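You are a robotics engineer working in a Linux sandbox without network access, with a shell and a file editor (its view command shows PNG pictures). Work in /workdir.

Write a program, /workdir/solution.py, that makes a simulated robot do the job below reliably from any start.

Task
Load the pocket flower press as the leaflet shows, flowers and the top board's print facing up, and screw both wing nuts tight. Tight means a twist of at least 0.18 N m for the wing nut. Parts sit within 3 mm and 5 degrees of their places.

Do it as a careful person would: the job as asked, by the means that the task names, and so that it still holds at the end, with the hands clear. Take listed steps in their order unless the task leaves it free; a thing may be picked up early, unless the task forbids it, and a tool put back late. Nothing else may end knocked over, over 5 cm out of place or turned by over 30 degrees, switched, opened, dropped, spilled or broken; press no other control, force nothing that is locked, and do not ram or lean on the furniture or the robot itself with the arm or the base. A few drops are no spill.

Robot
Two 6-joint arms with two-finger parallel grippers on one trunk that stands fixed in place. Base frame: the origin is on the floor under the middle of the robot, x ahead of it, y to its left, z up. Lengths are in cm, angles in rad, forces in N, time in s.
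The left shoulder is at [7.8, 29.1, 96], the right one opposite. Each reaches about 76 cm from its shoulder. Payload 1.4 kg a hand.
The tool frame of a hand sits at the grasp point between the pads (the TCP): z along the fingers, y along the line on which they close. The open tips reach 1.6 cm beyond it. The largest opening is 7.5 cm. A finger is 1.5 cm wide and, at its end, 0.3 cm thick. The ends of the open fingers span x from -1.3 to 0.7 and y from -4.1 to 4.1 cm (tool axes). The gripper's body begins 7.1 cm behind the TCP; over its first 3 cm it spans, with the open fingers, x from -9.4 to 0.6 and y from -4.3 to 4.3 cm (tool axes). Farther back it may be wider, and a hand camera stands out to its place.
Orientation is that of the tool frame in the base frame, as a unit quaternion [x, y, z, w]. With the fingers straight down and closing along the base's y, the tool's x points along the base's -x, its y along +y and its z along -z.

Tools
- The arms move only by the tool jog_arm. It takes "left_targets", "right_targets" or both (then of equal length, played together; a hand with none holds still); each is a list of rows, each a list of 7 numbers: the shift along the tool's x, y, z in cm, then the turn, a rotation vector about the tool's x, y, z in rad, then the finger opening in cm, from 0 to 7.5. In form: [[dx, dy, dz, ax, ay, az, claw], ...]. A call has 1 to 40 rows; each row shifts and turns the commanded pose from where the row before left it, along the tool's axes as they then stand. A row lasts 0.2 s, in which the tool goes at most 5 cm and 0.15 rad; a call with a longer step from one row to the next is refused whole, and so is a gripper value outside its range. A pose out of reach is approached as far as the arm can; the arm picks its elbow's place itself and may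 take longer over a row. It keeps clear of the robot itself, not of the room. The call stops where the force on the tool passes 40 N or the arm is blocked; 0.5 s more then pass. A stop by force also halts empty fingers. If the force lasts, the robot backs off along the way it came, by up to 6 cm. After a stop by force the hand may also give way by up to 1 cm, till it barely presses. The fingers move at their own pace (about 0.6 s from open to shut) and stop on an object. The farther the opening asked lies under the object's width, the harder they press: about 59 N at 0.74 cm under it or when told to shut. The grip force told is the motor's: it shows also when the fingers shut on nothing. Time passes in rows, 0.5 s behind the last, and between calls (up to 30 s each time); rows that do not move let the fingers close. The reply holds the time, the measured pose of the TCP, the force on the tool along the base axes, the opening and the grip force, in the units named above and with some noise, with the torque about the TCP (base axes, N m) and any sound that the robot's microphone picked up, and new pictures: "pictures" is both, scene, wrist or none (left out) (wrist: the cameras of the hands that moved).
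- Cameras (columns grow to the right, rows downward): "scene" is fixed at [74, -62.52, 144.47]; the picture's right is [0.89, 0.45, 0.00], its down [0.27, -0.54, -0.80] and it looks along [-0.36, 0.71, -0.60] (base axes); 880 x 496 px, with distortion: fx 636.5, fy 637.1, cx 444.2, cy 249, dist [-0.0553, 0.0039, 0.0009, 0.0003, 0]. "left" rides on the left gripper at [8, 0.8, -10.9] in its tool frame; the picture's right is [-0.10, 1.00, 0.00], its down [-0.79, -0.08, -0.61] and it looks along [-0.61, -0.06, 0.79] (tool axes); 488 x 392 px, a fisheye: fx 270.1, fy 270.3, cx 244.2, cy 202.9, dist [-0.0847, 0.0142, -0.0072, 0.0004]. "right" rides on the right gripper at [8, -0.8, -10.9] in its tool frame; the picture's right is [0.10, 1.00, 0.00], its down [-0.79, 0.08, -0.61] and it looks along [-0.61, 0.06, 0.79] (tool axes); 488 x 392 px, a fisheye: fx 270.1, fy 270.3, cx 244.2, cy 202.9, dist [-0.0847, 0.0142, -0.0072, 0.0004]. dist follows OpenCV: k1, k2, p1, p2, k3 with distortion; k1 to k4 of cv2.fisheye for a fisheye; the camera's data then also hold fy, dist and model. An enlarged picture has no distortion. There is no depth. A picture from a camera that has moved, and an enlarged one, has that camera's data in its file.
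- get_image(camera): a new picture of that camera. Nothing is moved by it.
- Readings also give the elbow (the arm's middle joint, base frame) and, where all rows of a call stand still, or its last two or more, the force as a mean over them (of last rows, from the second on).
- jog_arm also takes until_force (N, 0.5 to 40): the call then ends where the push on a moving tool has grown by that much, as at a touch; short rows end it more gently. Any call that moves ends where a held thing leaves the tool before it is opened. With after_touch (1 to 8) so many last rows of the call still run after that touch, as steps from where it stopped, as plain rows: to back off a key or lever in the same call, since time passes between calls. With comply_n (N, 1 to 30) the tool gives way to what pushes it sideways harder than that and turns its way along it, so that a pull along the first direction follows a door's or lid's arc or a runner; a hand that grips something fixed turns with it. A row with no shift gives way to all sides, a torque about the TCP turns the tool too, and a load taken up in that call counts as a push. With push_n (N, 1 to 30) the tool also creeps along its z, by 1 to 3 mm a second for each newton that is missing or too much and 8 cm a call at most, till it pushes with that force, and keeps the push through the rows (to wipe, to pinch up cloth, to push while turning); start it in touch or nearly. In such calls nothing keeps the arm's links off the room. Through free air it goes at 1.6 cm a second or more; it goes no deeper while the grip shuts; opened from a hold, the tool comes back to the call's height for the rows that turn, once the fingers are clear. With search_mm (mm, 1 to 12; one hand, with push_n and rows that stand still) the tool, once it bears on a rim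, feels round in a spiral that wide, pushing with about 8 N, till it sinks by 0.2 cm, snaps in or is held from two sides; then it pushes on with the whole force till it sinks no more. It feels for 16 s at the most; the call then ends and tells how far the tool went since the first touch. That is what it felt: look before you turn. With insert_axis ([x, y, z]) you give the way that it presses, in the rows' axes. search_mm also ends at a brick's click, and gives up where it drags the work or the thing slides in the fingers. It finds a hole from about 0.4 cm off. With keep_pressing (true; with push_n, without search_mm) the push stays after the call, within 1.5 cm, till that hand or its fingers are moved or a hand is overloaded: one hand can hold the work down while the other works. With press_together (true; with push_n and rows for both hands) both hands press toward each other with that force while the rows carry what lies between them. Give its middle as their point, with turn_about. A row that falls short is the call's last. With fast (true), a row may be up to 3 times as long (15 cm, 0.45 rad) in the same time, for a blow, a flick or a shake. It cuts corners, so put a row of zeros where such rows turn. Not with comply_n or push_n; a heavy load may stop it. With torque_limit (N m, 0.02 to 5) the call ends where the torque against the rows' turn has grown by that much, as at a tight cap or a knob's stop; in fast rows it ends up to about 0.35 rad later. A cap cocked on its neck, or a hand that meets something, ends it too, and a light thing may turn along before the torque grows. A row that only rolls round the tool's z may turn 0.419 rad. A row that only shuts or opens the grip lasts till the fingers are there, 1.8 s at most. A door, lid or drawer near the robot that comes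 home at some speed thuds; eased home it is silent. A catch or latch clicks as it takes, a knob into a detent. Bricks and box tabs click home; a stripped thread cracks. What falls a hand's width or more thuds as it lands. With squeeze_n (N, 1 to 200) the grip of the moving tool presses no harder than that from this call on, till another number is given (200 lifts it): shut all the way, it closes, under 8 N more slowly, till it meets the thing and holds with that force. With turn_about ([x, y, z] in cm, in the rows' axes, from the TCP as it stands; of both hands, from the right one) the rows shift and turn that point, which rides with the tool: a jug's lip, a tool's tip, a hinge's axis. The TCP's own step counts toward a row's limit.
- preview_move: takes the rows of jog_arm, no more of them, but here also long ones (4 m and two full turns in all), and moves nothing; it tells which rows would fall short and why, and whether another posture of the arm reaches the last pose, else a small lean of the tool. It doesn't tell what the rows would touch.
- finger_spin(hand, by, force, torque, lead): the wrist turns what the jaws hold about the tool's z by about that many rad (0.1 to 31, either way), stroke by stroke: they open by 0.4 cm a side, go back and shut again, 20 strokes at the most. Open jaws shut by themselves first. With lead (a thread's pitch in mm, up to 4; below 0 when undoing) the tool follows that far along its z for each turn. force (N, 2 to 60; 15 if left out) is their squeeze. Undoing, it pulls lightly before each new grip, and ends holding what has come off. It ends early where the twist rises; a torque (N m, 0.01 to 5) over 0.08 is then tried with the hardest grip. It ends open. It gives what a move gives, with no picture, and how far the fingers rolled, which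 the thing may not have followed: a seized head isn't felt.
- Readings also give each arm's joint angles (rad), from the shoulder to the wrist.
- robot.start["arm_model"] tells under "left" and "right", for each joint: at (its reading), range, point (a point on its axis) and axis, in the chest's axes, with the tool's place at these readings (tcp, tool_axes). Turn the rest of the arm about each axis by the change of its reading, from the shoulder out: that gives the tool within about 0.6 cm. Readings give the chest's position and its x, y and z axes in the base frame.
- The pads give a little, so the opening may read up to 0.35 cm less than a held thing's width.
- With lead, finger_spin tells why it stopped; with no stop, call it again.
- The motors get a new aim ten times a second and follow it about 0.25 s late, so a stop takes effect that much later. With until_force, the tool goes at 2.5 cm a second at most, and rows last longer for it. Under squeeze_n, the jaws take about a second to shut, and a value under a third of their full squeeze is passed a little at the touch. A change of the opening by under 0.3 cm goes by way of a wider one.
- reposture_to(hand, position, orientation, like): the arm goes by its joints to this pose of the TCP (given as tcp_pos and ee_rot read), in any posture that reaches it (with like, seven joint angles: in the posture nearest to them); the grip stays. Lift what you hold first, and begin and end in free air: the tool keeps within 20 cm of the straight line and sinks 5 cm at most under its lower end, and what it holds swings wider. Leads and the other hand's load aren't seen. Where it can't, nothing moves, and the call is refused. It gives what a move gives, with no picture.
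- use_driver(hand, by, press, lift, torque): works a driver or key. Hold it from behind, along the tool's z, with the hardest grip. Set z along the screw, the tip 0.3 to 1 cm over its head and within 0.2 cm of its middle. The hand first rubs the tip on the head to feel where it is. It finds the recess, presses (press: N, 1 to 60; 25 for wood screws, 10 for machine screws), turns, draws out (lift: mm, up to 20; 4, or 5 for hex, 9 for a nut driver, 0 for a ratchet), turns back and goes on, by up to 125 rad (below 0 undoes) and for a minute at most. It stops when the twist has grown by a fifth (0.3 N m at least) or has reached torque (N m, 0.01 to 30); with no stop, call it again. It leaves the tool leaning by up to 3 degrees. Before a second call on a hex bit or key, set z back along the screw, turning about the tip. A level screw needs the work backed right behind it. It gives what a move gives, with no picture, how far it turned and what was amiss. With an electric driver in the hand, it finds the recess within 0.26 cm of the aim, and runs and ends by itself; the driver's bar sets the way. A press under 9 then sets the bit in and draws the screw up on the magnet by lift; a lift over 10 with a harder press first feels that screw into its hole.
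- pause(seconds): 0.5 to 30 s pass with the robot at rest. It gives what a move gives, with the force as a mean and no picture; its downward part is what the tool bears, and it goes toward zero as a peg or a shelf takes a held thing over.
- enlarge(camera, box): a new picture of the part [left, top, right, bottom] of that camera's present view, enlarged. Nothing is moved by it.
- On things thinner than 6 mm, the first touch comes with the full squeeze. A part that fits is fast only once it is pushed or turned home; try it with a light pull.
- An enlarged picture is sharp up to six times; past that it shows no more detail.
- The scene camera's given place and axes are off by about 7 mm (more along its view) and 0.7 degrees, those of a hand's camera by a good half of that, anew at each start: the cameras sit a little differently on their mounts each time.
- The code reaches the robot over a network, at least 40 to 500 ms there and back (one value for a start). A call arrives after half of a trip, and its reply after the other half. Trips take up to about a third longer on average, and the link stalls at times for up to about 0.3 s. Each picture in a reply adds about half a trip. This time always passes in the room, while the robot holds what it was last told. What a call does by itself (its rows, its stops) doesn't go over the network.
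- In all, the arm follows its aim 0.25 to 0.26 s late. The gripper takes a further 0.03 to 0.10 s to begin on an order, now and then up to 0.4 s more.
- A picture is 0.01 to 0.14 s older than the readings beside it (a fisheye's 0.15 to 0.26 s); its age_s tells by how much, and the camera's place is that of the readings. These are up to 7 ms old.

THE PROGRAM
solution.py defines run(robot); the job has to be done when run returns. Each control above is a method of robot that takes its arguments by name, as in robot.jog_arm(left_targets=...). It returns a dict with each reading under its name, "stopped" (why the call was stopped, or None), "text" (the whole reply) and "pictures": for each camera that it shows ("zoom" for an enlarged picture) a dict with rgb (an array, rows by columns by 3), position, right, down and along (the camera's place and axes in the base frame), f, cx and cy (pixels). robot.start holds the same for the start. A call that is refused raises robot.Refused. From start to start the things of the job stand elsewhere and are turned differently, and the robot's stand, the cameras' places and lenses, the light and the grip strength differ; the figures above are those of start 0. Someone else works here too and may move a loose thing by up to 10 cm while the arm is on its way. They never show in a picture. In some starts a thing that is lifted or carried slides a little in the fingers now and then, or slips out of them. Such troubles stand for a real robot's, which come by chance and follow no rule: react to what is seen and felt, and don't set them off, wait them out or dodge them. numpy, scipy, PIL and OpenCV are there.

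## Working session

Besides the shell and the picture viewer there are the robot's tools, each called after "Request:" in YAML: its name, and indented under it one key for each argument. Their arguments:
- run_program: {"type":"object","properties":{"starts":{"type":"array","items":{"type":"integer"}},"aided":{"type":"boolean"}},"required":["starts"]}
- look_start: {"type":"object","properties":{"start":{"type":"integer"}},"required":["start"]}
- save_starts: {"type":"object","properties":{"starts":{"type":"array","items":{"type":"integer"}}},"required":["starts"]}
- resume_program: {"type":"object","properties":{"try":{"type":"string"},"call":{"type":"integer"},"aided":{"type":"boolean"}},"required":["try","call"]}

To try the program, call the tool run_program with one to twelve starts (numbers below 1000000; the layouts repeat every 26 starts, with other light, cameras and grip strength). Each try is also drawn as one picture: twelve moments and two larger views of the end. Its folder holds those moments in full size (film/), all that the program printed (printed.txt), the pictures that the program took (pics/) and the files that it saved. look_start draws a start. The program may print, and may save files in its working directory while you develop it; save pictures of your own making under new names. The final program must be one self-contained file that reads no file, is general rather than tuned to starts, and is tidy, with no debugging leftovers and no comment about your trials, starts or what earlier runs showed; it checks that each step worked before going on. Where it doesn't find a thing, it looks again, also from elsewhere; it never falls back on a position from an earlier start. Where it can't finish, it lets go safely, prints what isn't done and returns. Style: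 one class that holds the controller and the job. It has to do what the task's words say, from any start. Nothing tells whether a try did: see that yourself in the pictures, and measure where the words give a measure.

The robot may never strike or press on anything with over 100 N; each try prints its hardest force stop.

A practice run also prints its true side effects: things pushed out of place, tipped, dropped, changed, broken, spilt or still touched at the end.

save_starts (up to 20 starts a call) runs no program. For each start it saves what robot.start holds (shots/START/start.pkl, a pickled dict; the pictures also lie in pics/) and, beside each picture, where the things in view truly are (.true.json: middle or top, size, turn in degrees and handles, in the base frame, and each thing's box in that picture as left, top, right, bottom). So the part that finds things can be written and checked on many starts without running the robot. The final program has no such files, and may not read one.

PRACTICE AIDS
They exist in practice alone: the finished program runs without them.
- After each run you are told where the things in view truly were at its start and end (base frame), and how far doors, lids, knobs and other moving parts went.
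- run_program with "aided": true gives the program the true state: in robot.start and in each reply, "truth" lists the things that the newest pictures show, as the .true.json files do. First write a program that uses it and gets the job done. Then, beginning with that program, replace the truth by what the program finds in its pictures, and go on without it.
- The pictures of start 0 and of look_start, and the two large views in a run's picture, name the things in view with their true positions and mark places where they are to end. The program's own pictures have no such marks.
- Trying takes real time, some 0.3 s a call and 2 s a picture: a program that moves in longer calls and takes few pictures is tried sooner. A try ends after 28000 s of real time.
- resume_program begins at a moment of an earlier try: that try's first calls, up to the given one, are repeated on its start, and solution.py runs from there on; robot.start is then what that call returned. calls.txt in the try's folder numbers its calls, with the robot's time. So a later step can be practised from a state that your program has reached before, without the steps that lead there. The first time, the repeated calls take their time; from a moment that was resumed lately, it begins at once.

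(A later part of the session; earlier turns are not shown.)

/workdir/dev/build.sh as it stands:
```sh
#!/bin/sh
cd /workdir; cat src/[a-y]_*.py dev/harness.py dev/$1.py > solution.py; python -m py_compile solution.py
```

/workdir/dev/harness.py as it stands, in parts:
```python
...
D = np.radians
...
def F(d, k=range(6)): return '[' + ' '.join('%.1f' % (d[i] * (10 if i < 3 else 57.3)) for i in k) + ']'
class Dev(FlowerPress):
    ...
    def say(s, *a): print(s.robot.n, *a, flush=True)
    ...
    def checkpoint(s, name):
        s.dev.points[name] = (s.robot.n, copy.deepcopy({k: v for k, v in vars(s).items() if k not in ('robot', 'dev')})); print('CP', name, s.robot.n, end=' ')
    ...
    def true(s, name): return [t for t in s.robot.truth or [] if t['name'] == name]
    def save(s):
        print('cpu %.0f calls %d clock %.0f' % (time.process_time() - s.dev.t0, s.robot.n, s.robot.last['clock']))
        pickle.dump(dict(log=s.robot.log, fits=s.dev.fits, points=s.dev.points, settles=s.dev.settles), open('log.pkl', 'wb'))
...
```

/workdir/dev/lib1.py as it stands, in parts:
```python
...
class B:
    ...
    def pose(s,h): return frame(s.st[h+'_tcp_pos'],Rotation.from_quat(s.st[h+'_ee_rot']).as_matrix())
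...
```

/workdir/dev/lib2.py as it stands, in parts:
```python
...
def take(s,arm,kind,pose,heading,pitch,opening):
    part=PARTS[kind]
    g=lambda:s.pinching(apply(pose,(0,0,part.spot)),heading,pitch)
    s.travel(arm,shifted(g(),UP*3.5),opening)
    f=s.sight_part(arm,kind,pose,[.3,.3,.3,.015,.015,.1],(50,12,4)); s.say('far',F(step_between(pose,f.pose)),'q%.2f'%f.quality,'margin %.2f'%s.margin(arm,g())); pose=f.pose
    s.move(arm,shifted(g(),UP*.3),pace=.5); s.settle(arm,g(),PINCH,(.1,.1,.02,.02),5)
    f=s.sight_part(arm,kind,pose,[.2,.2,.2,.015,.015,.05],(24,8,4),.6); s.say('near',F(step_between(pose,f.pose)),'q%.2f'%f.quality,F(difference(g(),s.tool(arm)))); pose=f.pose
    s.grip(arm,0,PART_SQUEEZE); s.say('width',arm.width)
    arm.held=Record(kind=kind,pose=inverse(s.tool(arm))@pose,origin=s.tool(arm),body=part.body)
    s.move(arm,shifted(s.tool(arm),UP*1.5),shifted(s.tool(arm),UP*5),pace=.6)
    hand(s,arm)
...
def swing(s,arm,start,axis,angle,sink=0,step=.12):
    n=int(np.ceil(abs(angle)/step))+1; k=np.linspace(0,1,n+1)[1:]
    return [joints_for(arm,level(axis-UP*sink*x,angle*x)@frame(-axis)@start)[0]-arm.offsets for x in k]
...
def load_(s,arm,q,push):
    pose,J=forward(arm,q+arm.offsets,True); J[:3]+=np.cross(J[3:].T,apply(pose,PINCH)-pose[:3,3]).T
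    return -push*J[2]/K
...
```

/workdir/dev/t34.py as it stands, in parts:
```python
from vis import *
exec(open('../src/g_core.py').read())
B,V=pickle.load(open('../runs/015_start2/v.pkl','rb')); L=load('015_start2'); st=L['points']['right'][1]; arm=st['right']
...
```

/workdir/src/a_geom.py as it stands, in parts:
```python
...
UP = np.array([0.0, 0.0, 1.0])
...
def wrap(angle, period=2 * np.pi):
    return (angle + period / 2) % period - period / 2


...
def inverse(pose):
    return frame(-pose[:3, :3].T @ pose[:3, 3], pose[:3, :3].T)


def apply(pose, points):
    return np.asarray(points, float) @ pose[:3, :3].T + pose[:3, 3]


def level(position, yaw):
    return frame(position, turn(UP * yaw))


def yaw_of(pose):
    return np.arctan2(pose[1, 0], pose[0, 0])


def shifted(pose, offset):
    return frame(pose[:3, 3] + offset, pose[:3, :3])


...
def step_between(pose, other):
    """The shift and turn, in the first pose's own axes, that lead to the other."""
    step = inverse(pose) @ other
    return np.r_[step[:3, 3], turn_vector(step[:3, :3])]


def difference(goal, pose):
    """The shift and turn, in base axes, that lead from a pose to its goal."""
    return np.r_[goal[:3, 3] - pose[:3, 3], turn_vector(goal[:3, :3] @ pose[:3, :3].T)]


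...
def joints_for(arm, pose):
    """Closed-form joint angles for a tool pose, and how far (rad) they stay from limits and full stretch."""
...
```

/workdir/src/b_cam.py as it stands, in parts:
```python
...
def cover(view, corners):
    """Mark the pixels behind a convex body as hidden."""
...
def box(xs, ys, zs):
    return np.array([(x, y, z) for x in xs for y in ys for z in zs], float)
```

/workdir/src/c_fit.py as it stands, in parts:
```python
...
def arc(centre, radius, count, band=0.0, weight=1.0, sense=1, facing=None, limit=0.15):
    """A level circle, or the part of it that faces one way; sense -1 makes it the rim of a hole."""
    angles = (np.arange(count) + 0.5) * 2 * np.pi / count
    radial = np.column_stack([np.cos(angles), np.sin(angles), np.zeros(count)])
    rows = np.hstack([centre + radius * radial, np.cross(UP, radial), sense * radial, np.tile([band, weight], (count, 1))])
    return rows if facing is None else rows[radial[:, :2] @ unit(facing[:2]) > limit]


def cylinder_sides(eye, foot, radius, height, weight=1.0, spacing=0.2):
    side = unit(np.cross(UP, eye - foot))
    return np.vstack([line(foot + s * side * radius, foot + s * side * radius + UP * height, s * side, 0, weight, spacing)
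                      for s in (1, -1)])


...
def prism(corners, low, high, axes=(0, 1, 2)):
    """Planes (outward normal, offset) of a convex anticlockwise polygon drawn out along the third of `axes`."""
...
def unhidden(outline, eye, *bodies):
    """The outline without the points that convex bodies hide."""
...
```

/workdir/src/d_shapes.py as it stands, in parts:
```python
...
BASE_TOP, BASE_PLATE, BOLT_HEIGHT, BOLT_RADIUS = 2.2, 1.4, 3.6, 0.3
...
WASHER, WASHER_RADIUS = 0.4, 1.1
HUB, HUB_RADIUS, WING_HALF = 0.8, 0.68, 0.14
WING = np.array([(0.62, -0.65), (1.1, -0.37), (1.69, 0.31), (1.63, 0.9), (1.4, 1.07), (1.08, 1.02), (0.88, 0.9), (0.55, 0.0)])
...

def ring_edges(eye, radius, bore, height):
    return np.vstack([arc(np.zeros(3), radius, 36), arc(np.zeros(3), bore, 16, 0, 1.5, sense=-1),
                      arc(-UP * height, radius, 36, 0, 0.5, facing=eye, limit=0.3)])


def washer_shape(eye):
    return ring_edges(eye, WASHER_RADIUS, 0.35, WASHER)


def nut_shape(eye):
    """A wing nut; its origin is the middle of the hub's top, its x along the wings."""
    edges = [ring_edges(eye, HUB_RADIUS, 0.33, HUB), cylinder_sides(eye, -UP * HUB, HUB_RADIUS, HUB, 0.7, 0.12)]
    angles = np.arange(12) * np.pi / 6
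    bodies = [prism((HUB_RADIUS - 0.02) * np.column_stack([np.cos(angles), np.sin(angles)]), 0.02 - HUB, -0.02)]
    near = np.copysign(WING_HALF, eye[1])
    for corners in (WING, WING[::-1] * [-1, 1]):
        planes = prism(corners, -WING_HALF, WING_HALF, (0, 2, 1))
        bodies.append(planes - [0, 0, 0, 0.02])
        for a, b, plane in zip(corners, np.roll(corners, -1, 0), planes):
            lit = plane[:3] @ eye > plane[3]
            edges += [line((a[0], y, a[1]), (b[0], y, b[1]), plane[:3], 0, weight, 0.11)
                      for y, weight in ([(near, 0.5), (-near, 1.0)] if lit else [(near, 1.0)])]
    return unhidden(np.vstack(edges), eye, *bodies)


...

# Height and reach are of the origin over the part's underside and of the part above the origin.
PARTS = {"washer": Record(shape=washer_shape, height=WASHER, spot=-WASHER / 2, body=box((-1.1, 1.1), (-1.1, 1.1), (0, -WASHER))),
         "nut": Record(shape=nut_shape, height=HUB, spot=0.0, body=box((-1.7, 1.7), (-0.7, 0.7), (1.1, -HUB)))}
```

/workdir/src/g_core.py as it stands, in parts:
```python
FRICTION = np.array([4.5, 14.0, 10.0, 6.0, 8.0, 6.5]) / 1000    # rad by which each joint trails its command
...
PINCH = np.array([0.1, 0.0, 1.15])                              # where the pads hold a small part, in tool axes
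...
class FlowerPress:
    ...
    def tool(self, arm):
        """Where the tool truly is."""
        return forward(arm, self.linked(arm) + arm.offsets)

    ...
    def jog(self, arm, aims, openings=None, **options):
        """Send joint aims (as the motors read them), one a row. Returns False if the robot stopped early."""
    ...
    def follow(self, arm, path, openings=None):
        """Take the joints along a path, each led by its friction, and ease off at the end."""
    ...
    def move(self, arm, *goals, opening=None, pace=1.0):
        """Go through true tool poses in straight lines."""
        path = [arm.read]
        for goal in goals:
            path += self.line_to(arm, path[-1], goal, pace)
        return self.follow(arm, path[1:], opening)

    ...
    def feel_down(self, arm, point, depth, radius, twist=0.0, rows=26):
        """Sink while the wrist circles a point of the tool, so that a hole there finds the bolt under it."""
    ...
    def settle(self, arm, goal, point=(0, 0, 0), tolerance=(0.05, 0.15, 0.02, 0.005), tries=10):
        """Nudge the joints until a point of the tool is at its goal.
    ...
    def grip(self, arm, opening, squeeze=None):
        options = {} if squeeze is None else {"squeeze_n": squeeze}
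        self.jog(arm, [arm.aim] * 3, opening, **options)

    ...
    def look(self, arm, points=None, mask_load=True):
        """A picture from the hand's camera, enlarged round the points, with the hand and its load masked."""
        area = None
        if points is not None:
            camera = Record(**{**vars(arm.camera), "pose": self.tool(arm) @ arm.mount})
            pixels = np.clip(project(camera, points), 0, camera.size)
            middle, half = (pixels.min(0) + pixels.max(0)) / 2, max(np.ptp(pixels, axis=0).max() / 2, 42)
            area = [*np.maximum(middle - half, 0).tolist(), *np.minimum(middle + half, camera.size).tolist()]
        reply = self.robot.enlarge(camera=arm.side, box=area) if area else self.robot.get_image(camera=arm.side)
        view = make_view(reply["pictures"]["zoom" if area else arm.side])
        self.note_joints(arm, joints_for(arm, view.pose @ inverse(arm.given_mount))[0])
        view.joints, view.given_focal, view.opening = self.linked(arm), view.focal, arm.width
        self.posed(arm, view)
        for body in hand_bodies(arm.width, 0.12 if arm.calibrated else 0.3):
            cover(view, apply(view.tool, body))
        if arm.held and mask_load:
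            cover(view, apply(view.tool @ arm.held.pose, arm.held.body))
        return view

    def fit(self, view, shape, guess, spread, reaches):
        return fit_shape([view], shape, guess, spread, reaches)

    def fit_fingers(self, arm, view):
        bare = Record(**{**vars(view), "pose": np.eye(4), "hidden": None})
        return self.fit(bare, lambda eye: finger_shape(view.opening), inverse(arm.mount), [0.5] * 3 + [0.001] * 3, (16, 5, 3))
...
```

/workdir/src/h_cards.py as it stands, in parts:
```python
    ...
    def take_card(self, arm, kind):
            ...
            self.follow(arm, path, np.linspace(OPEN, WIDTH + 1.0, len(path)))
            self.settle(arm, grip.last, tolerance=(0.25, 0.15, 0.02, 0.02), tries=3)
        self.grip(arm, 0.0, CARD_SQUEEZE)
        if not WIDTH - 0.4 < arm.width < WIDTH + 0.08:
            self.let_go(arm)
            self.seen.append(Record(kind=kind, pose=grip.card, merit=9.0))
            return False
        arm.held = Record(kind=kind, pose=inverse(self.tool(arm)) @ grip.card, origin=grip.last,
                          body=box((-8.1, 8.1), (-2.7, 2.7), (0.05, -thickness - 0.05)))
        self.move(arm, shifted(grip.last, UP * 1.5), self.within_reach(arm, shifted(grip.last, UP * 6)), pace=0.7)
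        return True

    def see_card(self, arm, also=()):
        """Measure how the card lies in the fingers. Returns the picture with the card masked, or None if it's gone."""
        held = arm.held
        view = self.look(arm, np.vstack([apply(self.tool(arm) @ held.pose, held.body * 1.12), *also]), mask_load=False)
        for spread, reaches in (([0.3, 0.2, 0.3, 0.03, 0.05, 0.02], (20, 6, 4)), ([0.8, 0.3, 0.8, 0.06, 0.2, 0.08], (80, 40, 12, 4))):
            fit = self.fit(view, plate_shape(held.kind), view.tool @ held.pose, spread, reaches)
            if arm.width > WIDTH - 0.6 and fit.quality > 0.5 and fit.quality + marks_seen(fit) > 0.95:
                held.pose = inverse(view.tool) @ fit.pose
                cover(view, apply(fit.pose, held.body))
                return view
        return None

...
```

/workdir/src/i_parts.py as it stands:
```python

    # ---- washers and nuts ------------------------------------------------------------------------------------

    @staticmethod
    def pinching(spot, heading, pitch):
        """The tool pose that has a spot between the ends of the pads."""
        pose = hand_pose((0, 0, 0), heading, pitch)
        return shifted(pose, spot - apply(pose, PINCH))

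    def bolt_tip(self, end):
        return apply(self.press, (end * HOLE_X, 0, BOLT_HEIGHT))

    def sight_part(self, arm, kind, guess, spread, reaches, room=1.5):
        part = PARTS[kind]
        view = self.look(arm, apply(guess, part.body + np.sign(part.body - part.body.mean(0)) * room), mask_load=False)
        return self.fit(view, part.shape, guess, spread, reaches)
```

View /workdir/dev/a.png

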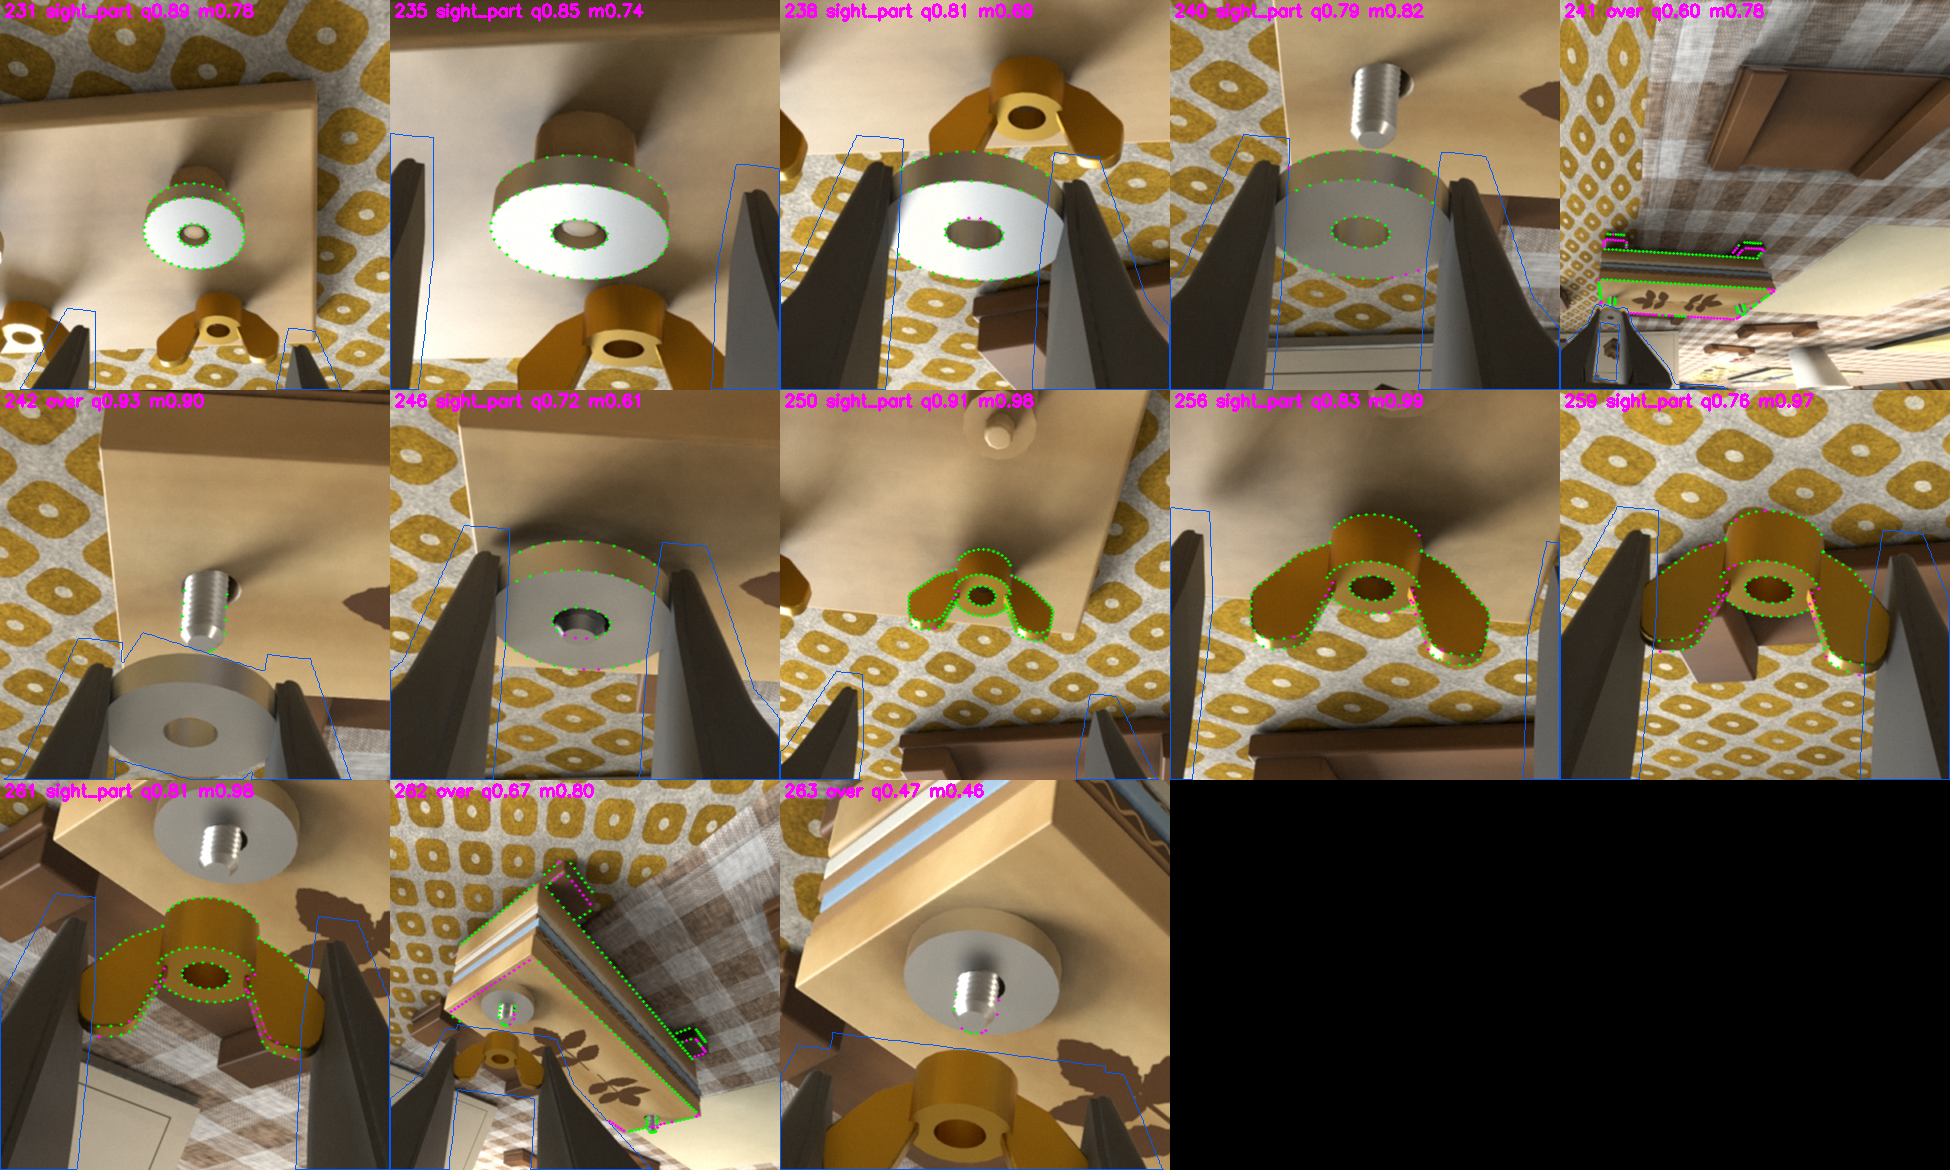

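```bash
cd /workdir; python - <<'E'
s=open('src/d_shapes.py').read()
s=s[:s.index('\n\n# Height and reach')]
s=s.replace('''def ring_edges(eye, radius, bore, height):
    return np.vstack([arc(np.zeros(3), radius, 36), arc(np.zeros(3), bore, 16, 0, 1.5, sense=-1),
                      arc(-UP * height, radius, 36, 0, 0.5, facing=eye, limit=0.3)])


def washer_shape(eye):
    return ring_edges(eye, WASHER_RADIUS, 0.35, WASHER)
''','''def drum(radius, low, high, count=12):
    return np.vstack([arc(UP * height, radius, count)[:, :3] for height in (low, high)])


def drum_edges(eye, radius, height):
    return np.vstack([arc(np.zeros(3), radius, 48, 0, 0.8), arc(-UP * height, radius, 48, 0, 0.5, facing=eye, limit=0.3),
                      cylinder_sides(eye, -UP * height, radius, height, 0.7, 0.12)])


def washer_shape(eye, threaded=False):
    edges = drum_edges(eye, WASHER_RADIUS, WASHER)
    if threaded:
        return unhidden(edges, eye, prism(drum(BOLT_RADIUS + 0.05, 0, 0)[:12, :2], 0, 0.65))
    return np.vstack([edges, arc(np.zeros(3), 0.35, 16, 0, 1.5, sense=-1)])
''')
s=s.replace('''    edges = [ring_edges(eye, HUB_RADIUS, 0.33, HUB), cylinder_sides(eye, -UP * HUB, HUB_RADIUS, HUB, 0.7, 0.12)]
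    angles = np.arange(12) * np.pi / 6
    bodies = [prism((HUB_RADIUS - 0.02) * np.column_stack([np.cos(angles), np.sin(angles)]), 0.02 - HUB, -0.02)]
''','''    edges = [drum_edges(eye, HUB_RADIUS, HUB), arc(np.zeros(3), 0.33, 16, 0, 1.5, sense=-1)]
    bodies = [prism(drum(HUB_RADIUS - 0.02, 0, 0)[:12, :2], 0.02 - HUB, -0.02)]
''')
s+='''

# A small part's outline, its origin's height over its underside, the height at which it is pinched, and its bulk.
PARTS = {"washer": Record(shape=washer_shape, height=WASHER, spot=-WASHER / 2, bodies=[drum(1.2, -0.45, 0.05)]),
         "nut": Record(shape=nut_shape, height=HUB, spot=0.0, bodies=[drum(0.76, -0.85, 0.05)] + [
             np.array([(side * x * 1.04, y, z) for x, z in WING for y in (-0.22, 0.22)]) for side in (1, -1)])}
'''
open('src/d_shapes.py','w').write(s)
s=open('src/g_core.py').read()
s=s.replace('''        if arm.held and mask_load:
            cover(view, apply(view.tool @ arm.held.pose, arm.held.body))
        return view
''','''        if arm.held and mask_load:
            self.mask_load(arm, view)
        return view

    @staticmethod
    def mask_load(arm, view):
        for body in arm.held.bodies:
            cover(view, apply(view.tool @ arm.held.pose, body))
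''')
open('src/g_core.py','w').write(s)
s=open('src/h_cards.py').read()
s=s.replace('body=box((-8.1, 8.1), (-2.7, 2.7), (0.05, -thickness - 0.05)))','bodies=[box((-8.1, 8.1), (-2.7, 2.7), (0.05, -thickness - 0.05))])').replace('held.body * 1.12','held.bodies[0] * 1.12').replace('cover(view, apply(fit.pose, held.body))','self.mask_load(arm, view)')
open('src/h_cards.py','w').write(s)
s=open('src/i_parts.py').read()
s=s.replace('''apply(guess, part.body + np.sign(part.body - part.body.mean(0)) * room), mask_load=False)''','''apply(guess, drum(1.6 + room, -0.5 - room / 2, 0.7 + room / 2)), mask_load=False)''')
open('src/i_parts.py','w').write(s)
s=open('dev/lib2.py').read()
s=s.replace('body=part.body','bodies=part.bodies')
s+='''
def both(s,arm,tag='',wz=.15):
    G=s.tool(arm)@arm.held.pose; W=s.washer
    v=s.look(arm,np.vstack([apply(G,drum(1.9,-1,1.2)),apply(W,drum(1.5,-.5,0))]),mask_load=False)
    f=s.fit(v,nut_shape,G,[.1,.1,.1,.03,.03,.05],(16,6,4)); arm.held.pose=inverse(v.tool)@f.pose; s.mask_load(arm,v)
    w=s.fit(v,lambda e:washer_shape(e,True),W,[.3,.3,wz,.01,.01,.001],(30,8,4))
    h=level((0,0,0),yaw_of(v.tool)+np.pi); d=(apply(f.pose,(0,0,-HUB))-apply(w.pose,(0,0,.6)))@h[:3,:3]
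    t=min(s.true('wing nut'),key=lambda t:np.linalg.norm(np.array(t['centre'])-s.tip)); b=s.true('pocket press base')[0]
    tb=apply(level(b['centre'],D(b['yaw'])),(6.6,0,0)); td=np.r_[(t['centre']-tb)[:2],t['foot_top_z'][0]-81.8]@h[:3,:3]
    s.say(tag,'seen',F(d,range(3)),'q%.2f %.2f'%(f.quality,w.quality),'dW',F(apply(inverse(h),w.pose[:3,3]-W[:3,3]),range(3)),'true',F(td,range(3)),'yaw',t['yaw'],'tilt',t['tilt'],'base',b['centre'][:2],b['yaw'],'w',arm.width)
    return f,w
'''
open('dev/lib2.py','w').write(s)
E
cat dev/lib2.py > dev/e10.py; cat >> dev/e10.py <<'E'
def run(robot):
    s=Dev(robot,'016_start2','n1')
    try:
        arm=s.right; arm.held.bodies=PARTS['nut'].bodies; s.washer=level(s.tip-UP*.6,0); R=level((0,0,0),yaw_of(s.tool(arm)@arm.held.pose)); H=level((0,0,0),D(85))
        for off in((0,0),(.1,0),(-.1,0),(0,.1),(0,-.15),(.2,0)):
            def tool_for(h): return shifted(R,s.washer[:3,3]+apply(H,(*off,.6+h+HUB)))@inverse(arm.held.pose)
            s.move(arm,shifted(s.tool(arm),UP*1.2),pace=.5)
            f,w=both(s,arm,str(off)); s.washer=level(w.pose[:3,3],0); pt=apply(arm.held.pose,(0,0,-HUB))
            s.move(arm,tool_for(.4),pace=.5); s.settle(arm,tool_for(.25),pt,(.04,.12,.02,.02),7); both(s,arm,'   hover')
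            s.feel_down(arm,pt,.9,.05,rows=14); both(s,arm,'   down ')
    except Unfinished as e: s.say('UNFINISHED',e)
    finally: s.save()
E
dev/build.sh e10
```

```text
(no output)
```

Request:
resume_program:
  try: "016_start2"
  call: 266
  aided: true

```text
start 2: the program ran to its end; ended at 552 s after 72 calls; force stops 0; side effects: pp nut0 is still touched; picture: runs/019_start2/film.png
truly, at the start (base frame, cm): pocket press base middle [43.1, 6.4, 78.9], turned -46.0 degrees; fern blotter middle [60.9, -2.6, 77.8], turned -42.0 degrees; vent card middle [49.5, 12.4, 77.8], turned -48.0 degrees; daisy blotter middle [35.5, 31.0, 77.8], turned -34.0 degrees; vent card middle [32.2, 2.6, 77.8], turned -46.0 degrees; top board middle [43.9, 37.9, 78.1], turned -49.0 degrees; thick washer middle [51.3, -12.6, 78.0], turned -58.0 degrees; thick washer middle [54.3, -17.3, 78.0], turned -58.0 degrees; wing nut middle [55.1, -10.2, 77.7], turned -58.0 degrees; wing nut middle [58.1, -15.0, 77.7], turned -58.0 degrees; paper cup middle [30.9, 49.4, 80.5], turned 135.0 degrees; drying rest middle [35.5, 31.0, 76.8], turned -34.0 degrees; petal card middle [44.2, 51.2, 76.1], turned 133.0 degrees; drying rest middle [43.9, 37.9, 76.8], turned -49.0 degrees; waxed sheet middle [26.9, 24.0, 76.0], turned 135.0 degrees; ruled pad middle [3.3, 56.9, 76.2], turned 138.0 degrees
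truly, at the end (base frame, cm): pocket press base middle [42.1, 6.0, 78.9], turned -49.0 degrees; fern blotter middle [42.0, 6.0, 78.4], turned -49.0 degrees; vent card middle [42.1, 6.0, 78.8], turned -49.0 degrees; daisy blotter middle [42.0, 5.9, 79.2], turned -49.0 degrees; vent card middle [42.0, 6.0, 79.6], turned -49.0 degrees; top board middle [42.0, 5.9, 80.3], turned -49.0 degrees; thick washer middle [46.5, 1.0, 81.0], turned -41.0 degrees; thick washer middle [54.3, -17.3, 78.0], turned -56.0 degrees; wing nut middle [46.4, 1.0, 82.6], turned -5.0 degrees; wing nut middle [57.9, -14.9, 77.7], turned -56.0 degrees; drying rest middle [49.5, 12.4, 76.8], turned -48.0 degrees; drying rest middle [32.2, 2.6, 76.8], turned -46.0 degrees; drying rest middle [60.9, -2.6, 76.8], turned -42.0 degrees; peg board middle [54.5, -13.8, 77.0], turned -56.0 degrees; paper cup middle [30.9, 49.4, 80.5], turned 135.0 degrees; drying rest middle [35.5, 31.0, 76.8], turned -34.0 degrees
268 (0, 0) seen [-3.0 1.9 12.1] q0.83 0.81 dW [0.9 0.3 -1.2] true [-4.7 2.5 12.0] yaw -5.0 tilt 0 base [42.8, 6.6] -46.0 w 3.27
277    hover seen [1.1 -0.2 6.4] q0.82 0.81 dW [0.2 -0.1 -0.6] true [-0.6 0.8 6.0] yaw -4.0 tilt 1 base [42.8, 6.6] -46.0 w 3.27
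279    down  seen [-0.3 1.7 -0.3] q0.80 0.81 dW [0.2 -0.1 -0.6] true [-1.7 2.7 -1.0] yaw -4.0 tilt 1 base [42.8, 6.6] -46.0 w 3.27
281 (0.1, 0) seen [-1.8 3.5 9.1] q0.81 0.81 dW [0.3 -0.1 -0.5] true [-3.9 4.6 9.0] yaw -4.0 tilt 1 base [42.8, 6.6] -46.0 w 3.27
285    hover seen [-0.3 -0.1 2.2] q0.79 0.81 dW [0.4 0.5 0.0] true [-1.6 0.7 2.0] yaw -5.0 tilt 1 base [42.8, 6.6] -46.0 w 3.27
287    down  seen [-0.2 0.4 -1.6] q0.78 0.83 dW [0.5 -0.2 1.3] true [-0.6 0.8 -1.0] yaw -5.0 tilt 1 base [42.8, 6.5] -46.0 w 3.27
289 (-0.1, 0) seen [-0.7 0.4 -1.2] q0.79 0.77 dW [-3.6 3.5 3.5] true [1.0 0.2 2.0] yaw -5.0 tilt 2 base [42.5, 6.1] -48.0 w 3.27
298    hover seen [-0.6 0.4 -1.2] q0.78 0.79 dW [-1.0 -1.1 2.6] true [1.0 1.2 4.0] yaw -5.0 tilt 2 base [42.6, 6.0] -48.0 w 3.27
300    down  seen [-0.3 0.5 -5.5] q0.78 0.27 dW [-1.7 0.1 0.2] true [-1.0 0.1 -2.0] yaw -5.0 tilt 0 base [42.6, 5.9] -48.0 w 3.27
302 (0, 0.1) seen [-2.0 0.5 -4.2] q0.77 0.24 dW [-3.5 3.0 0.2] true [0.6 -0.5 -1.0] yaw -5.0 tilt 1 base [42.3, 5.7] -50.0 w 3.27
311    hover seen [-0.9 0.4 -1.0] q0.78 0.70 dW [-1.9 -0.2 3.2] true [1.5 0.5 5.0] yaw -6.0 tilt 3 base [42.4, 5.6] -50.0 w 3.27
313    down  seen [-0.8 0.5 -5.1] q0.75 0.29 dW [-3.8 1.5 -0.2] true [0.3 -0.4 -2.0] yaw -6.0 tilt 0 base [42.3, 5.5] -51.0 w 3.27
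315 (0, -0.15) seen [-7.7 5.7 -3.8] q0.76 0.15 dW [-0.6 -0.1 0.0] true [0.3 -0.4 -1.0] yaw -6.0 tilt 1 base [41.9, 5.2] -51.0 w 3.27
324    hover seen [0.9 0.4 1.6] q0.77 0.43 dW [-2.4 -2.1 0.4] true [1.8 0.4 5.0] yaw -5.0 tilt 3 base [42.5, 5.5] -49.0 w 3.27
326    down  seen [-0.7 0.5 -5.2] q0.77 0.28 dW [-2.0 -0.4 -0.3] true [-0.2 0.3 -1.0] yaw -5.0 tilt 0 base [42.4, 5.5] -49.0 w 3.23
328 (0.2, 0) seen [-8.2 4.0 -4.9] q0.78 0.15 dW [2.0 -0.2 0.7] true [0.6 -0.5 -1.0] yaw -5.0 tilt 1 base [42.0, 5.2] -50.0 w 3.23
336    hover seen [1.2 0.3 1.3] q0.75 0.40 dW [-0.5 0.3 0.2] true [1.8 -0.6 5.0] yaw -5.0 tilt 4 base [42.2, 6.0] -49.0 w 3.27
338    down  seen [0.1 0.5 -5.8] q0.77 0.26 dW [-1.6 1.8 -0.1] true [-0.2 0.3 -1.0] yaw -5.0 tilt 0 base [42.1, 6.0] -49.0 w 3.23
cpu 4 calls 338 clock 551
```

```bash
cd /workdir; cat dev/lib2.py > dev/e10.py; cat >> dev/e10.py <<'E'
def stroke2(s,arm,angle,push,limit,step=.12):
    start=s.tool(arm); axis=apply(start,PINCH); q0=arm.read
    path=swing(s,arm,start,axis,angle,step=step); path=[q+q0-(joints_for(arm,start)[0]-arm.offsets) for q in path]
    s.jog(arm,[q0+load_(s,arm,q0,push*k) for k in(.5,1,1)]); lead=np.zeros(6); aims=[]; t0=s.robot.last[arm.side+'_torque'][2]
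    for b,q in zip([q0]+path,path):
        lead=np.clip(lead+(q-b)/.004,-1,1); aims.append(q+lead*FRICTION+load_(s,arm,q,push))
    ok=s.jog(arm,aims+[aims[-1]],torque_limit=limit); r=s.robot.last; info='%s Fz %.1f Tz %.2f>%.2f lag6 %.0f'%(ok,r[arm.side+'_ft_force'][2],t0,r[arm.side+'_torque'][2],1000*(arm.aim-arm.read)[5])
    q=arm.read; s.jog(arm,[q+load_(s,arm,q,push*.5*ok),q,q]); return ok,info
def run(robot):
    s=Dev(robot,'016_start2','n1')
    try:
        arm=s.right; arm.held.bodies=PARTS['nut'].bodies; s.washer=level(s.tip-UP*.6,0); R=level((0,0,0),yaw_of(s.tool(arm)@arm.held.pose)); H=level((0,0,0),D(85))
        for k in range(5):
            def tool_for(h): return shifted(R,s.washer[:3,3]+UP*(.6+h+HUB))@inverse(arm.held.pose)
            s.move(arm,shifted(s.tool(arm),UP*1.0),pace=.5)
            f,w=both(s,arm,'up'); 
            if k and (f.pose-w.pose)[2,3]<.6+HUB+.1: break
            s.washer=level(w.pose[:3,3],0); pt=apply(arm.held.pose,(0,0,-HUB))
            s.move(arm,tool_for(.4),pace=.5); s.settle(arm,tool_for(.25),pt,(.04,.12,.02,.02),7)
            s.feel_down(arm,pt,.9,.1,rows=18); both(s,arm,'   down ')
        else: return
        s.move(arm,shifted(s.tool(arm),-UP*1.0),pace=.5); s.checkpoint('on')
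        nut=s.tool(arm)@arm.held.pose; h=D(85); tot=0
        for k in range(30):
            ok,info=stroke2(s,arm,D(-5)-h,8,.15)
            nut=s.tool(arm)@arm.held.pose; hh=wrap(yaw_of(s.tool(arm))+np.pi); wd=arm.width
            s.grip(arm,5.5); s.checkpoint('s%d'%k)
            s.follow(arm,swing(s,arm,s.pinching(nut[:3,3],hh,D(25)),nut[:3,3],D(85)-hh))
            f=s.sight_part(arm,'nut',nut,[.3,.3,.15,.015,.015,.15],(30,8,4),.8); 
            t=min(s.true('wing nut'),key=lambda t:np.linalg.norm(np.array(t['centre'])-s.tip)); b=s.true('pocket press base')[0]
            s.say(info,'w',wd,F(step_between(nut,f.pose),[0,1,2,5]),'q%.2f'%f.quality,'z%.2f'%f.pose[2,3],'|',t['foot_top_z'][0],t['yaw'],b['centre'][:2],b['yaw']); nut=f.pose
            if not ok or f.quality<.5: break
            h=D(85)+wrap(yaw_of(nut)-D(85),np.pi/2); s.settle(arm,s.pinching(nut[:3,3],h,D(25)),PINCH,(.15,.15,.02,.04),4)
            s.grip(arm,0,200); arm.held.pose=inverse(s.tool(arm))@nut
            if arm.width<1: break
    except Unfinished as e: s.say('UNFINISHED',e)
    finally: s.save()
E
dev/build.sh e10
```

```text
(no output)
```

Request:
resume_program:
  try: "016_start2"
  call: 266
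  aided: true

```text
start 2: the program ran to its end; ended at 798 s after 176 calls; force stops 0; side effects: none; picture: runs/020_start2/film.png
truly, at the start (base frame, cm): pocket press base middle [43.1, 6.4, 78.9], turned -46.0 degrees; fern blotter middle [60.9, -2.6, 77.8], turned -42.0 degrees; vent card middle [49.5, 12.4, 77.8], turned -48.0 degrees; daisy blotter middle [35.5, 31.0, 77.8], turned -34.0 degrees; vent card middle [32.2, 2.6, 77.8], turned -46.0 degrees; top board middle [43.9, 37.9, 78.1], turned -49.0 degrees; thick washer middle [51.3, -12.6, 78.0], turned -58.0 degrees; thick washer middle [54.3, -17.3, 78.0], turned -58.0 degrees; wing nut middle [55.1, -10.2, 77.7], turned -58.0 degrees; wing nut middle [58.1, -15.0, 77.7], turned -58.0 degrees; paper cup middle [30.9, 49.4, 80.5], turned 135.0 degrees; drying rest middle [35.5, 31.0, 76.8], turned -34.0 degrees; petal card middle [44.2, 51.2, 76.1], turned 133.0 degrees; drying rest middle [43.9, 37.9, 76.8], turned -49.0 degrees; waxed sheet middle [26.9, 24.0, 76.0], turned 135.0 degrees; ruled pad middle [3.3, 56.9, 76.2], turned 138.0 degrees
truly, at the end (base frame, cm): pocket press base middle [44.7, 5.9, 78.9], turned -73.0 degrees; fern blotter middle [44.8, 5.9, 78.4], turned -73.0 degrees; vent card middle [44.8, 6.0, 78.8], turned -73.0 degrees; daisy blotter middle [44.7, 5.9, 79.2], turned -73.0 degrees; vent card middle [44.8, 5.9, 79.6], turned -73.0 degrees; top board middle [44.7, 5.9, 80.3], turned -73.0 degrees; thick washer middle [46.6, -0.4, 81.0], turned -65.0 degrees; thick washer middle [54.3, -17.3, 78.0], turned -56.0 degrees; wing nut middle [46.6, -0.4, 82.2], turned -94.0 degrees; wing nut middle [57.9, -14.9, 77.7], turned -56.0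 degrees; drying rest middle [49.7, 12.5, 76.8], turned -50.0 degrees; drying rest middle [32.2, 2.6, 76.8], turned -46.0 degrees; drying rest middle [60.9, -2.6, 76.8], turned -42.0 degrees; peg board middle [54.5, -13.8, 77.0], turned -56.0 degrees; paper cup middle [30.9, 49.4, 80.5], turned 135.0 degrees; drying rest middle [35.5, 31.0, 76.8], turned -34.0 degrees
268 up seen [-3.6 2.6 9.3] q0.80 0.81 dW [0.9 0.2 -1.2] true [-4.8 3.5 9.0] yaw -5.0 tilt 0 base [42.8, 6.6] -46.0 w 3.27
272    down  seen [0.5 -0.2 -1.5] q0.79 0.82 dW [0.4 0.0 -0.5] true [0.3 -1.0 -2.0] yaw -5.0 tilt 0 base [42.8, 6.5] -47.0 w 3.27
274 up seen [0.3 -0.2 -1.3] q0.79 0.79 dW [-3.4 3.4 1.1] true [1.1 -0.8 -1.0] yaw -5.0 tilt 1 base [42.5, 6.2] -48.0 w 3.27
CP on 275 CP s0 279 281 True Fz 8.1 Tz -0.02>0.13 lag6 15 w 3.27 [-1.3 -2.5 -0.1 0.1] q0.76 z82.18 | 81.6 -95.0 [42.5, 6.1] -48.0
CP s1 286 288 True Fz 8.4 Tz 0.04>0.09 lag6 20 w 1.22 [2.1 0.4 -0.3 0.8] q0.83 z82.14 | 81.6 177.0 [42.6, 6.1] -48.0
CP s2 293 295 True Fz 7.1 Tz 0.02>0.14 lag6 24 w 3.23 [2.5 3.3 -0.5 0.3] q0.74 z82.09 | 81.6 87.0 [42.8, 6.2] -50.0
CP s3 303 305 True Fz 8.4 Tz 0.06>0.08 lag6 20 w 1.22 [-3.6 1.8 0.4 -0.6] q0.82 z82.11 | 81.5 -5.0 [42.8, 6.2] -51.0
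CP s4 314 316 True Fz 7.1 Tz 0.01>0.09 lag6 21 w 3.27 [-5.0 -3.0 -0.5 -0.1] q0.76 z82.06 | 81.5 -94.0 [42.7, 6.2] -52.0
CP s5 325 327 True Fz 8.7 Tz 0.04>0.05 lag6 20 w 1.22 [1.8 -1.6 -0.0 -0.7] q0.82 z82.05 | 81.5 176.0 [42.7, 6.2] -53.0
CP s6 334 336 True Fz 8.0 Tz -0.03>0.08 lag6 29 w 3.23 [3.8 2.3 -0.7 0.3] q0.76 z82.02 | 81.5 87.0 [43.0, 6.3] -57.0
CP s7 344 346 True Fz 8.2 Tz -0.01>0.09 lag6 18 w 1.22 [-0.8 1.8 -0.1 -0.5] q0.83 z81.97 | 81.4 -5.0 [43.0, 6.3] -57.0
CP s8 355 357 True Fz 9.4 Tz -0.02>0.12 lag6 25 w 3.23 [-2.3 -3.2 -0.4 0.8] q0.78 z81.96 | 81.4 -93.0 [43.3, 6.3] -58.0
CP s9 365 367 True Fz 7.3 Tz 0.07>0.10 lag6 19 w 1.22 [3.4 -0.5 0.5 -1.8] q0.82 z81.97 | 81.4 174.0 [43.3, 6.3] -59.0
CP s10 376 378 True Fz 7.5 Tz 0.05>0.09 lag6 25 w 3.23 [1.8 2.1 -1.4 0.6] q0.76 z81.88 | 81.4 87.0 [43.7, 6.2] -63.0
CP s11 387 389 True Fz 8.5 Tz 0.03>0.05 lag6 23 w 1.22 [-2.7 2.8 0.7 -0.9] q0.81 z81.92 | 81.4 -5.0 [43.8, 6.2] -65.0
CP s12 397 399 True Fz 7.8 Tz -0.03>0.06 lag6 25 w 3.23 [-2.2 -2.3 -0.3 0.8] q0.75 z81.89 | 81.3 -93.0 [44.0, 6.2] -66.0
CP s13 408 410 True Fz 7.2 Tz -0.02>0.02 lag6 24 w 1.22 [3.4 0.1 0.1 -1.0] q0.82 z81.88 | 81.3 175.0 [44.2, 6.1] -68.0
CP s14 419 421 True Fz 8.8 Tz 0.01>0.09 lag6 27 w 3.23 [1.9 3.0 -0.2 0.9] q0.76 z81.82 | 81.3 87.0 [44.5, 6.0] -70.0
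CP s15 430 432 True Fz 7.7 Tz 0.02>0.11 lag6 19 w 1.22 [-1.8 1.5 0.0 -0.9] q0.81 z81.79 | 81.3 -5.0 [44.6, 6.0] -71.0
CP s16 440 442 True Fz 8.2 Tz 0.00>0.13 lag6 25 w 3.23 [1.6 -3.1 -0.1 1.1] q0.48 z81.82 | 81.2 -94.0 [44.7, 5.9] -73.0
cpu 5 calls 442 clock 798
```

```bash
cd /workdir; python - <<'E'
s=open('dev/e10.py').read()
s=s[:s.index('def run')]
open('dev/lib2.py','w').write(s)
open('dev/e10.py','w').write(s+'''
def run(robot):
    s=Dev(robot,'020_start2','on')
    try:
        arm=s.right
        nut=s.tool(arm)@arm.held.pose; h=D(85); tot=0
        for k in range(24):
            ok,info=stroke2(s,arm,D(-5)-h,17,.2)
            nut=s.tool(arm)@arm.held.pose; hh=wrap(yaw_of(s.tool(arm))+np.pi); wd=arm.width
            s.grip(arm,5.5); s.dev.points['s%d'%k]=(s.robot.n,copy.deepcopy({k: v for k, v in vars(s).items() if k not in ('robot', 'dev')}))
            s.follow(arm,swing(s,arm,s.pinching(nut[:3,3],hh,D(25)),nut[:3,3],D(85)-hh))
            f=s.sight_part(arm,'nut',nut,[.3,.3,.15,.015,.015,.15],(50,12,4),.8); 
            t=min(s.true('wing nut'),key=lambda t:np.linalg.norm(np.array(t['centre'])-s.tip)); b=s.true('pocket press base')[0]
            s.say(info,F(difference(f.pose,nut),[0,1,2,5]),'q%.1f'%f.quality,'|',t['foot_top_z'][0],int(t['yaw']),b['centre'][:2],int(b['yaw'])); nut=f.pose
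            if not ok or f.quality<.4: break
            h=D(85)+wrap(yaw_of(nut)-D(85),np.pi/2); s.settle(arm,s.pinching(nut[:3,3],h,D(25)),PINCH,(.2,.15,.025,.05),2)
            s.grip(arm,0,200); arm.held.pose=inverse(s.tool(arm))@nut
            if arm.width<1: break
    except Unfinished as e: s.say('UNFINISHED',e)
    finally: s.save()
''')
E
dev/build.sh e10
```

```text
(no output)
```

Request:
resume_program:
  try: "020_start2"
  call: 275
  aided: true

```text
start 2: the program ran to its end; ended at 691 s after 113 calls; force stops 0; side effects: pp nut0 is still touched; picture: runs/021_start2/film.png
truly, at the start (base frame, cm): pocket press base middle [43.1, 6.4, 78.9], turned -46.0 degrees; fern blotter middle [60.9, -2.6, 77.8], turned -42.0 degrees; vent card middle [49.5, 12.4, 77.8], turned -48.0 degrees; daisy blotter middle [35.5, 31.0, 77.8], turned -34.0 degrees; vent card middle [32.2, 2.6, 77.8], turned -46.0 degrees; top board middle [43.9, 37.9, 78.1], turned -49.0 degrees; thick washer middle [51.3, -12.6, 78.0], turned -58.0 degrees; thick washer middle [54.3, -17.3, 78.0], turned -58.0 degrees; wing nut middle [55.1, -10.2, 77.7], turned -58.0 degrees; wing nut middle [58.1, -15.0, 77.7], turned -58.0 degrees; paper cup middle [30.9, 49.4, 80.5], turned 135.0 degrees; drying rest middle [35.5, 31.0, 76.8], turned -34.0 degrees; petal card middle [44.2, 51.2, 76.1], turned 133.0 degrees; drying rest middle [43.9, 37.9, 76.8], turned -49.0 degrees; waxed sheet middle [26.9, 24.0, 76.0], turned 135.0 degrees; ruled pad middle [3.3, 56.9, 76.2], turned 138.0 degrees
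truly, at the end (base frame, cm): pocket press base middle [41.4, 6.4, 79.0], turned -53.0 degrees; fern blotter middle [41.4, 6.4, 78.5], turned -53.0 degrees; vent card middle [41.5, 6.4, 78.9], turned -53.0 degrees; daisy blotter middle [41.4, 6.3, 79.3], turned -53.0 degrees; vent card middle [41.5, 6.5, 79.7], turned -53.0 degrees; top board middle [41.4, 6.5, 80.4], turned -53.0 degrees; thick washer middle [45.4, 1.2, 81.2], turned -45.0 degrees; thick washer middle [54.3, -17.3, 78.0], turned -56.0 degrees; wing nut middle [45.3, 1.1, 82.4], turned -98.0 degrees; wing nut middle [57.9, -14.9, 77.7], turned -56.0 degrees; drying rest middle [49.5, 12.4, 76.8], turned -48.0 degrees; drying rest middle [32.2, 2.6, 76.8], turned -46.0 degrees; drying rest middle [60.9, -2.6, 76.8], turned -42.0 degrees; peg board middle [54.5, -13.8, 77.0], turned -56.0 degrees; paper cup middle [30.9, 49.4, 80.5], turned 135.0 degrees; drying rest middle [35.5, 31.0, 76.8], turned -34.0 degrees
281 True Fz 16.8 Tz -0.03>0.06 lag6 13 [-2.2 1.3 0.4 0.1] q0.8 | 81.6 -95 [42.5, 6.2] -48
288 True Fz 17.3 Tz -0.01>0.11 lag6 20 [-1.8 0.3 -0.4 0.5] q0.8 | 81.6 177 [42.5, 6.2] -48
295 True Fz 16.3 Tz 0.05>0.13 lag6 31 [-4.8 -2.6 -1.0 0.6] q0.5 | 81.6 87 [42.5, 6.2] -48
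304 True Fz 16.5 Tz 0.03>0.04 lag6 19 [2.8 4.6 1.0 0.3] q0.8 | 81.5 -3 [42.4, 6.2] -49
313 True Fz 16.6 Tz 0.08>0.14 lag6 30 [-2.6 1.5 -0.3 -0.2] q0.7 | 81.5 -94 [42.4, 6.2] -49
322 True Fz 15.9 Tz 0.03>0.08 lag6 23 [-3.8 4.8 0.3 -0.3] q0.8 | 81.5 176 [42.3, 6.2] -49
331 True Fz 15.7 Tz 0.02>0.10 lag6 32 [-2.8 2.4 0.0 0.6] q0.8 | 81.5 87 [42.3, 6.2] -50
340 True Fz 16.5 Tz -0.02>0.11 lag6 17 [-2.8 3.3 0.2 -0.4] q0.8 | 81.4 -5 [42.3, 6.2] -50
349 True Fz 16.9 Tz 0.07>0.07 lag6 28 [-2.6 4.1 0.4 -0.0] q0.8 | 81.4 -93 [42.1, 6.3] -51
358 True Fz 16.4 Tz 0.03>0.11 lag6 18 [-1.9 3.8 -0.2 -1.0] q0.8 | 81.4 175 [42.0, 6.3] -52
367 True Fz 17.6 Tz 0.02>0.11 lag6 31 [-3.5 3.9 0.2 0.2] q0.8 | 81.4 87 [41.9, 6.3] -52
376 True Fz 16.0 Tz 0.04>0.07 lag6 19 [-0.8 4.4 0.3 -1.0] q0.8 | 81.3 -5 [41.7, 6.3] -53
385 True Fz 16.0 Tz -0.03>0.10 lag6 28 [-1.7 5.3 0.7 -0.3] q0.8 | 81.3 -94 [41.5, 6.4] -54
cpu 3 calls 388 clock 691
```

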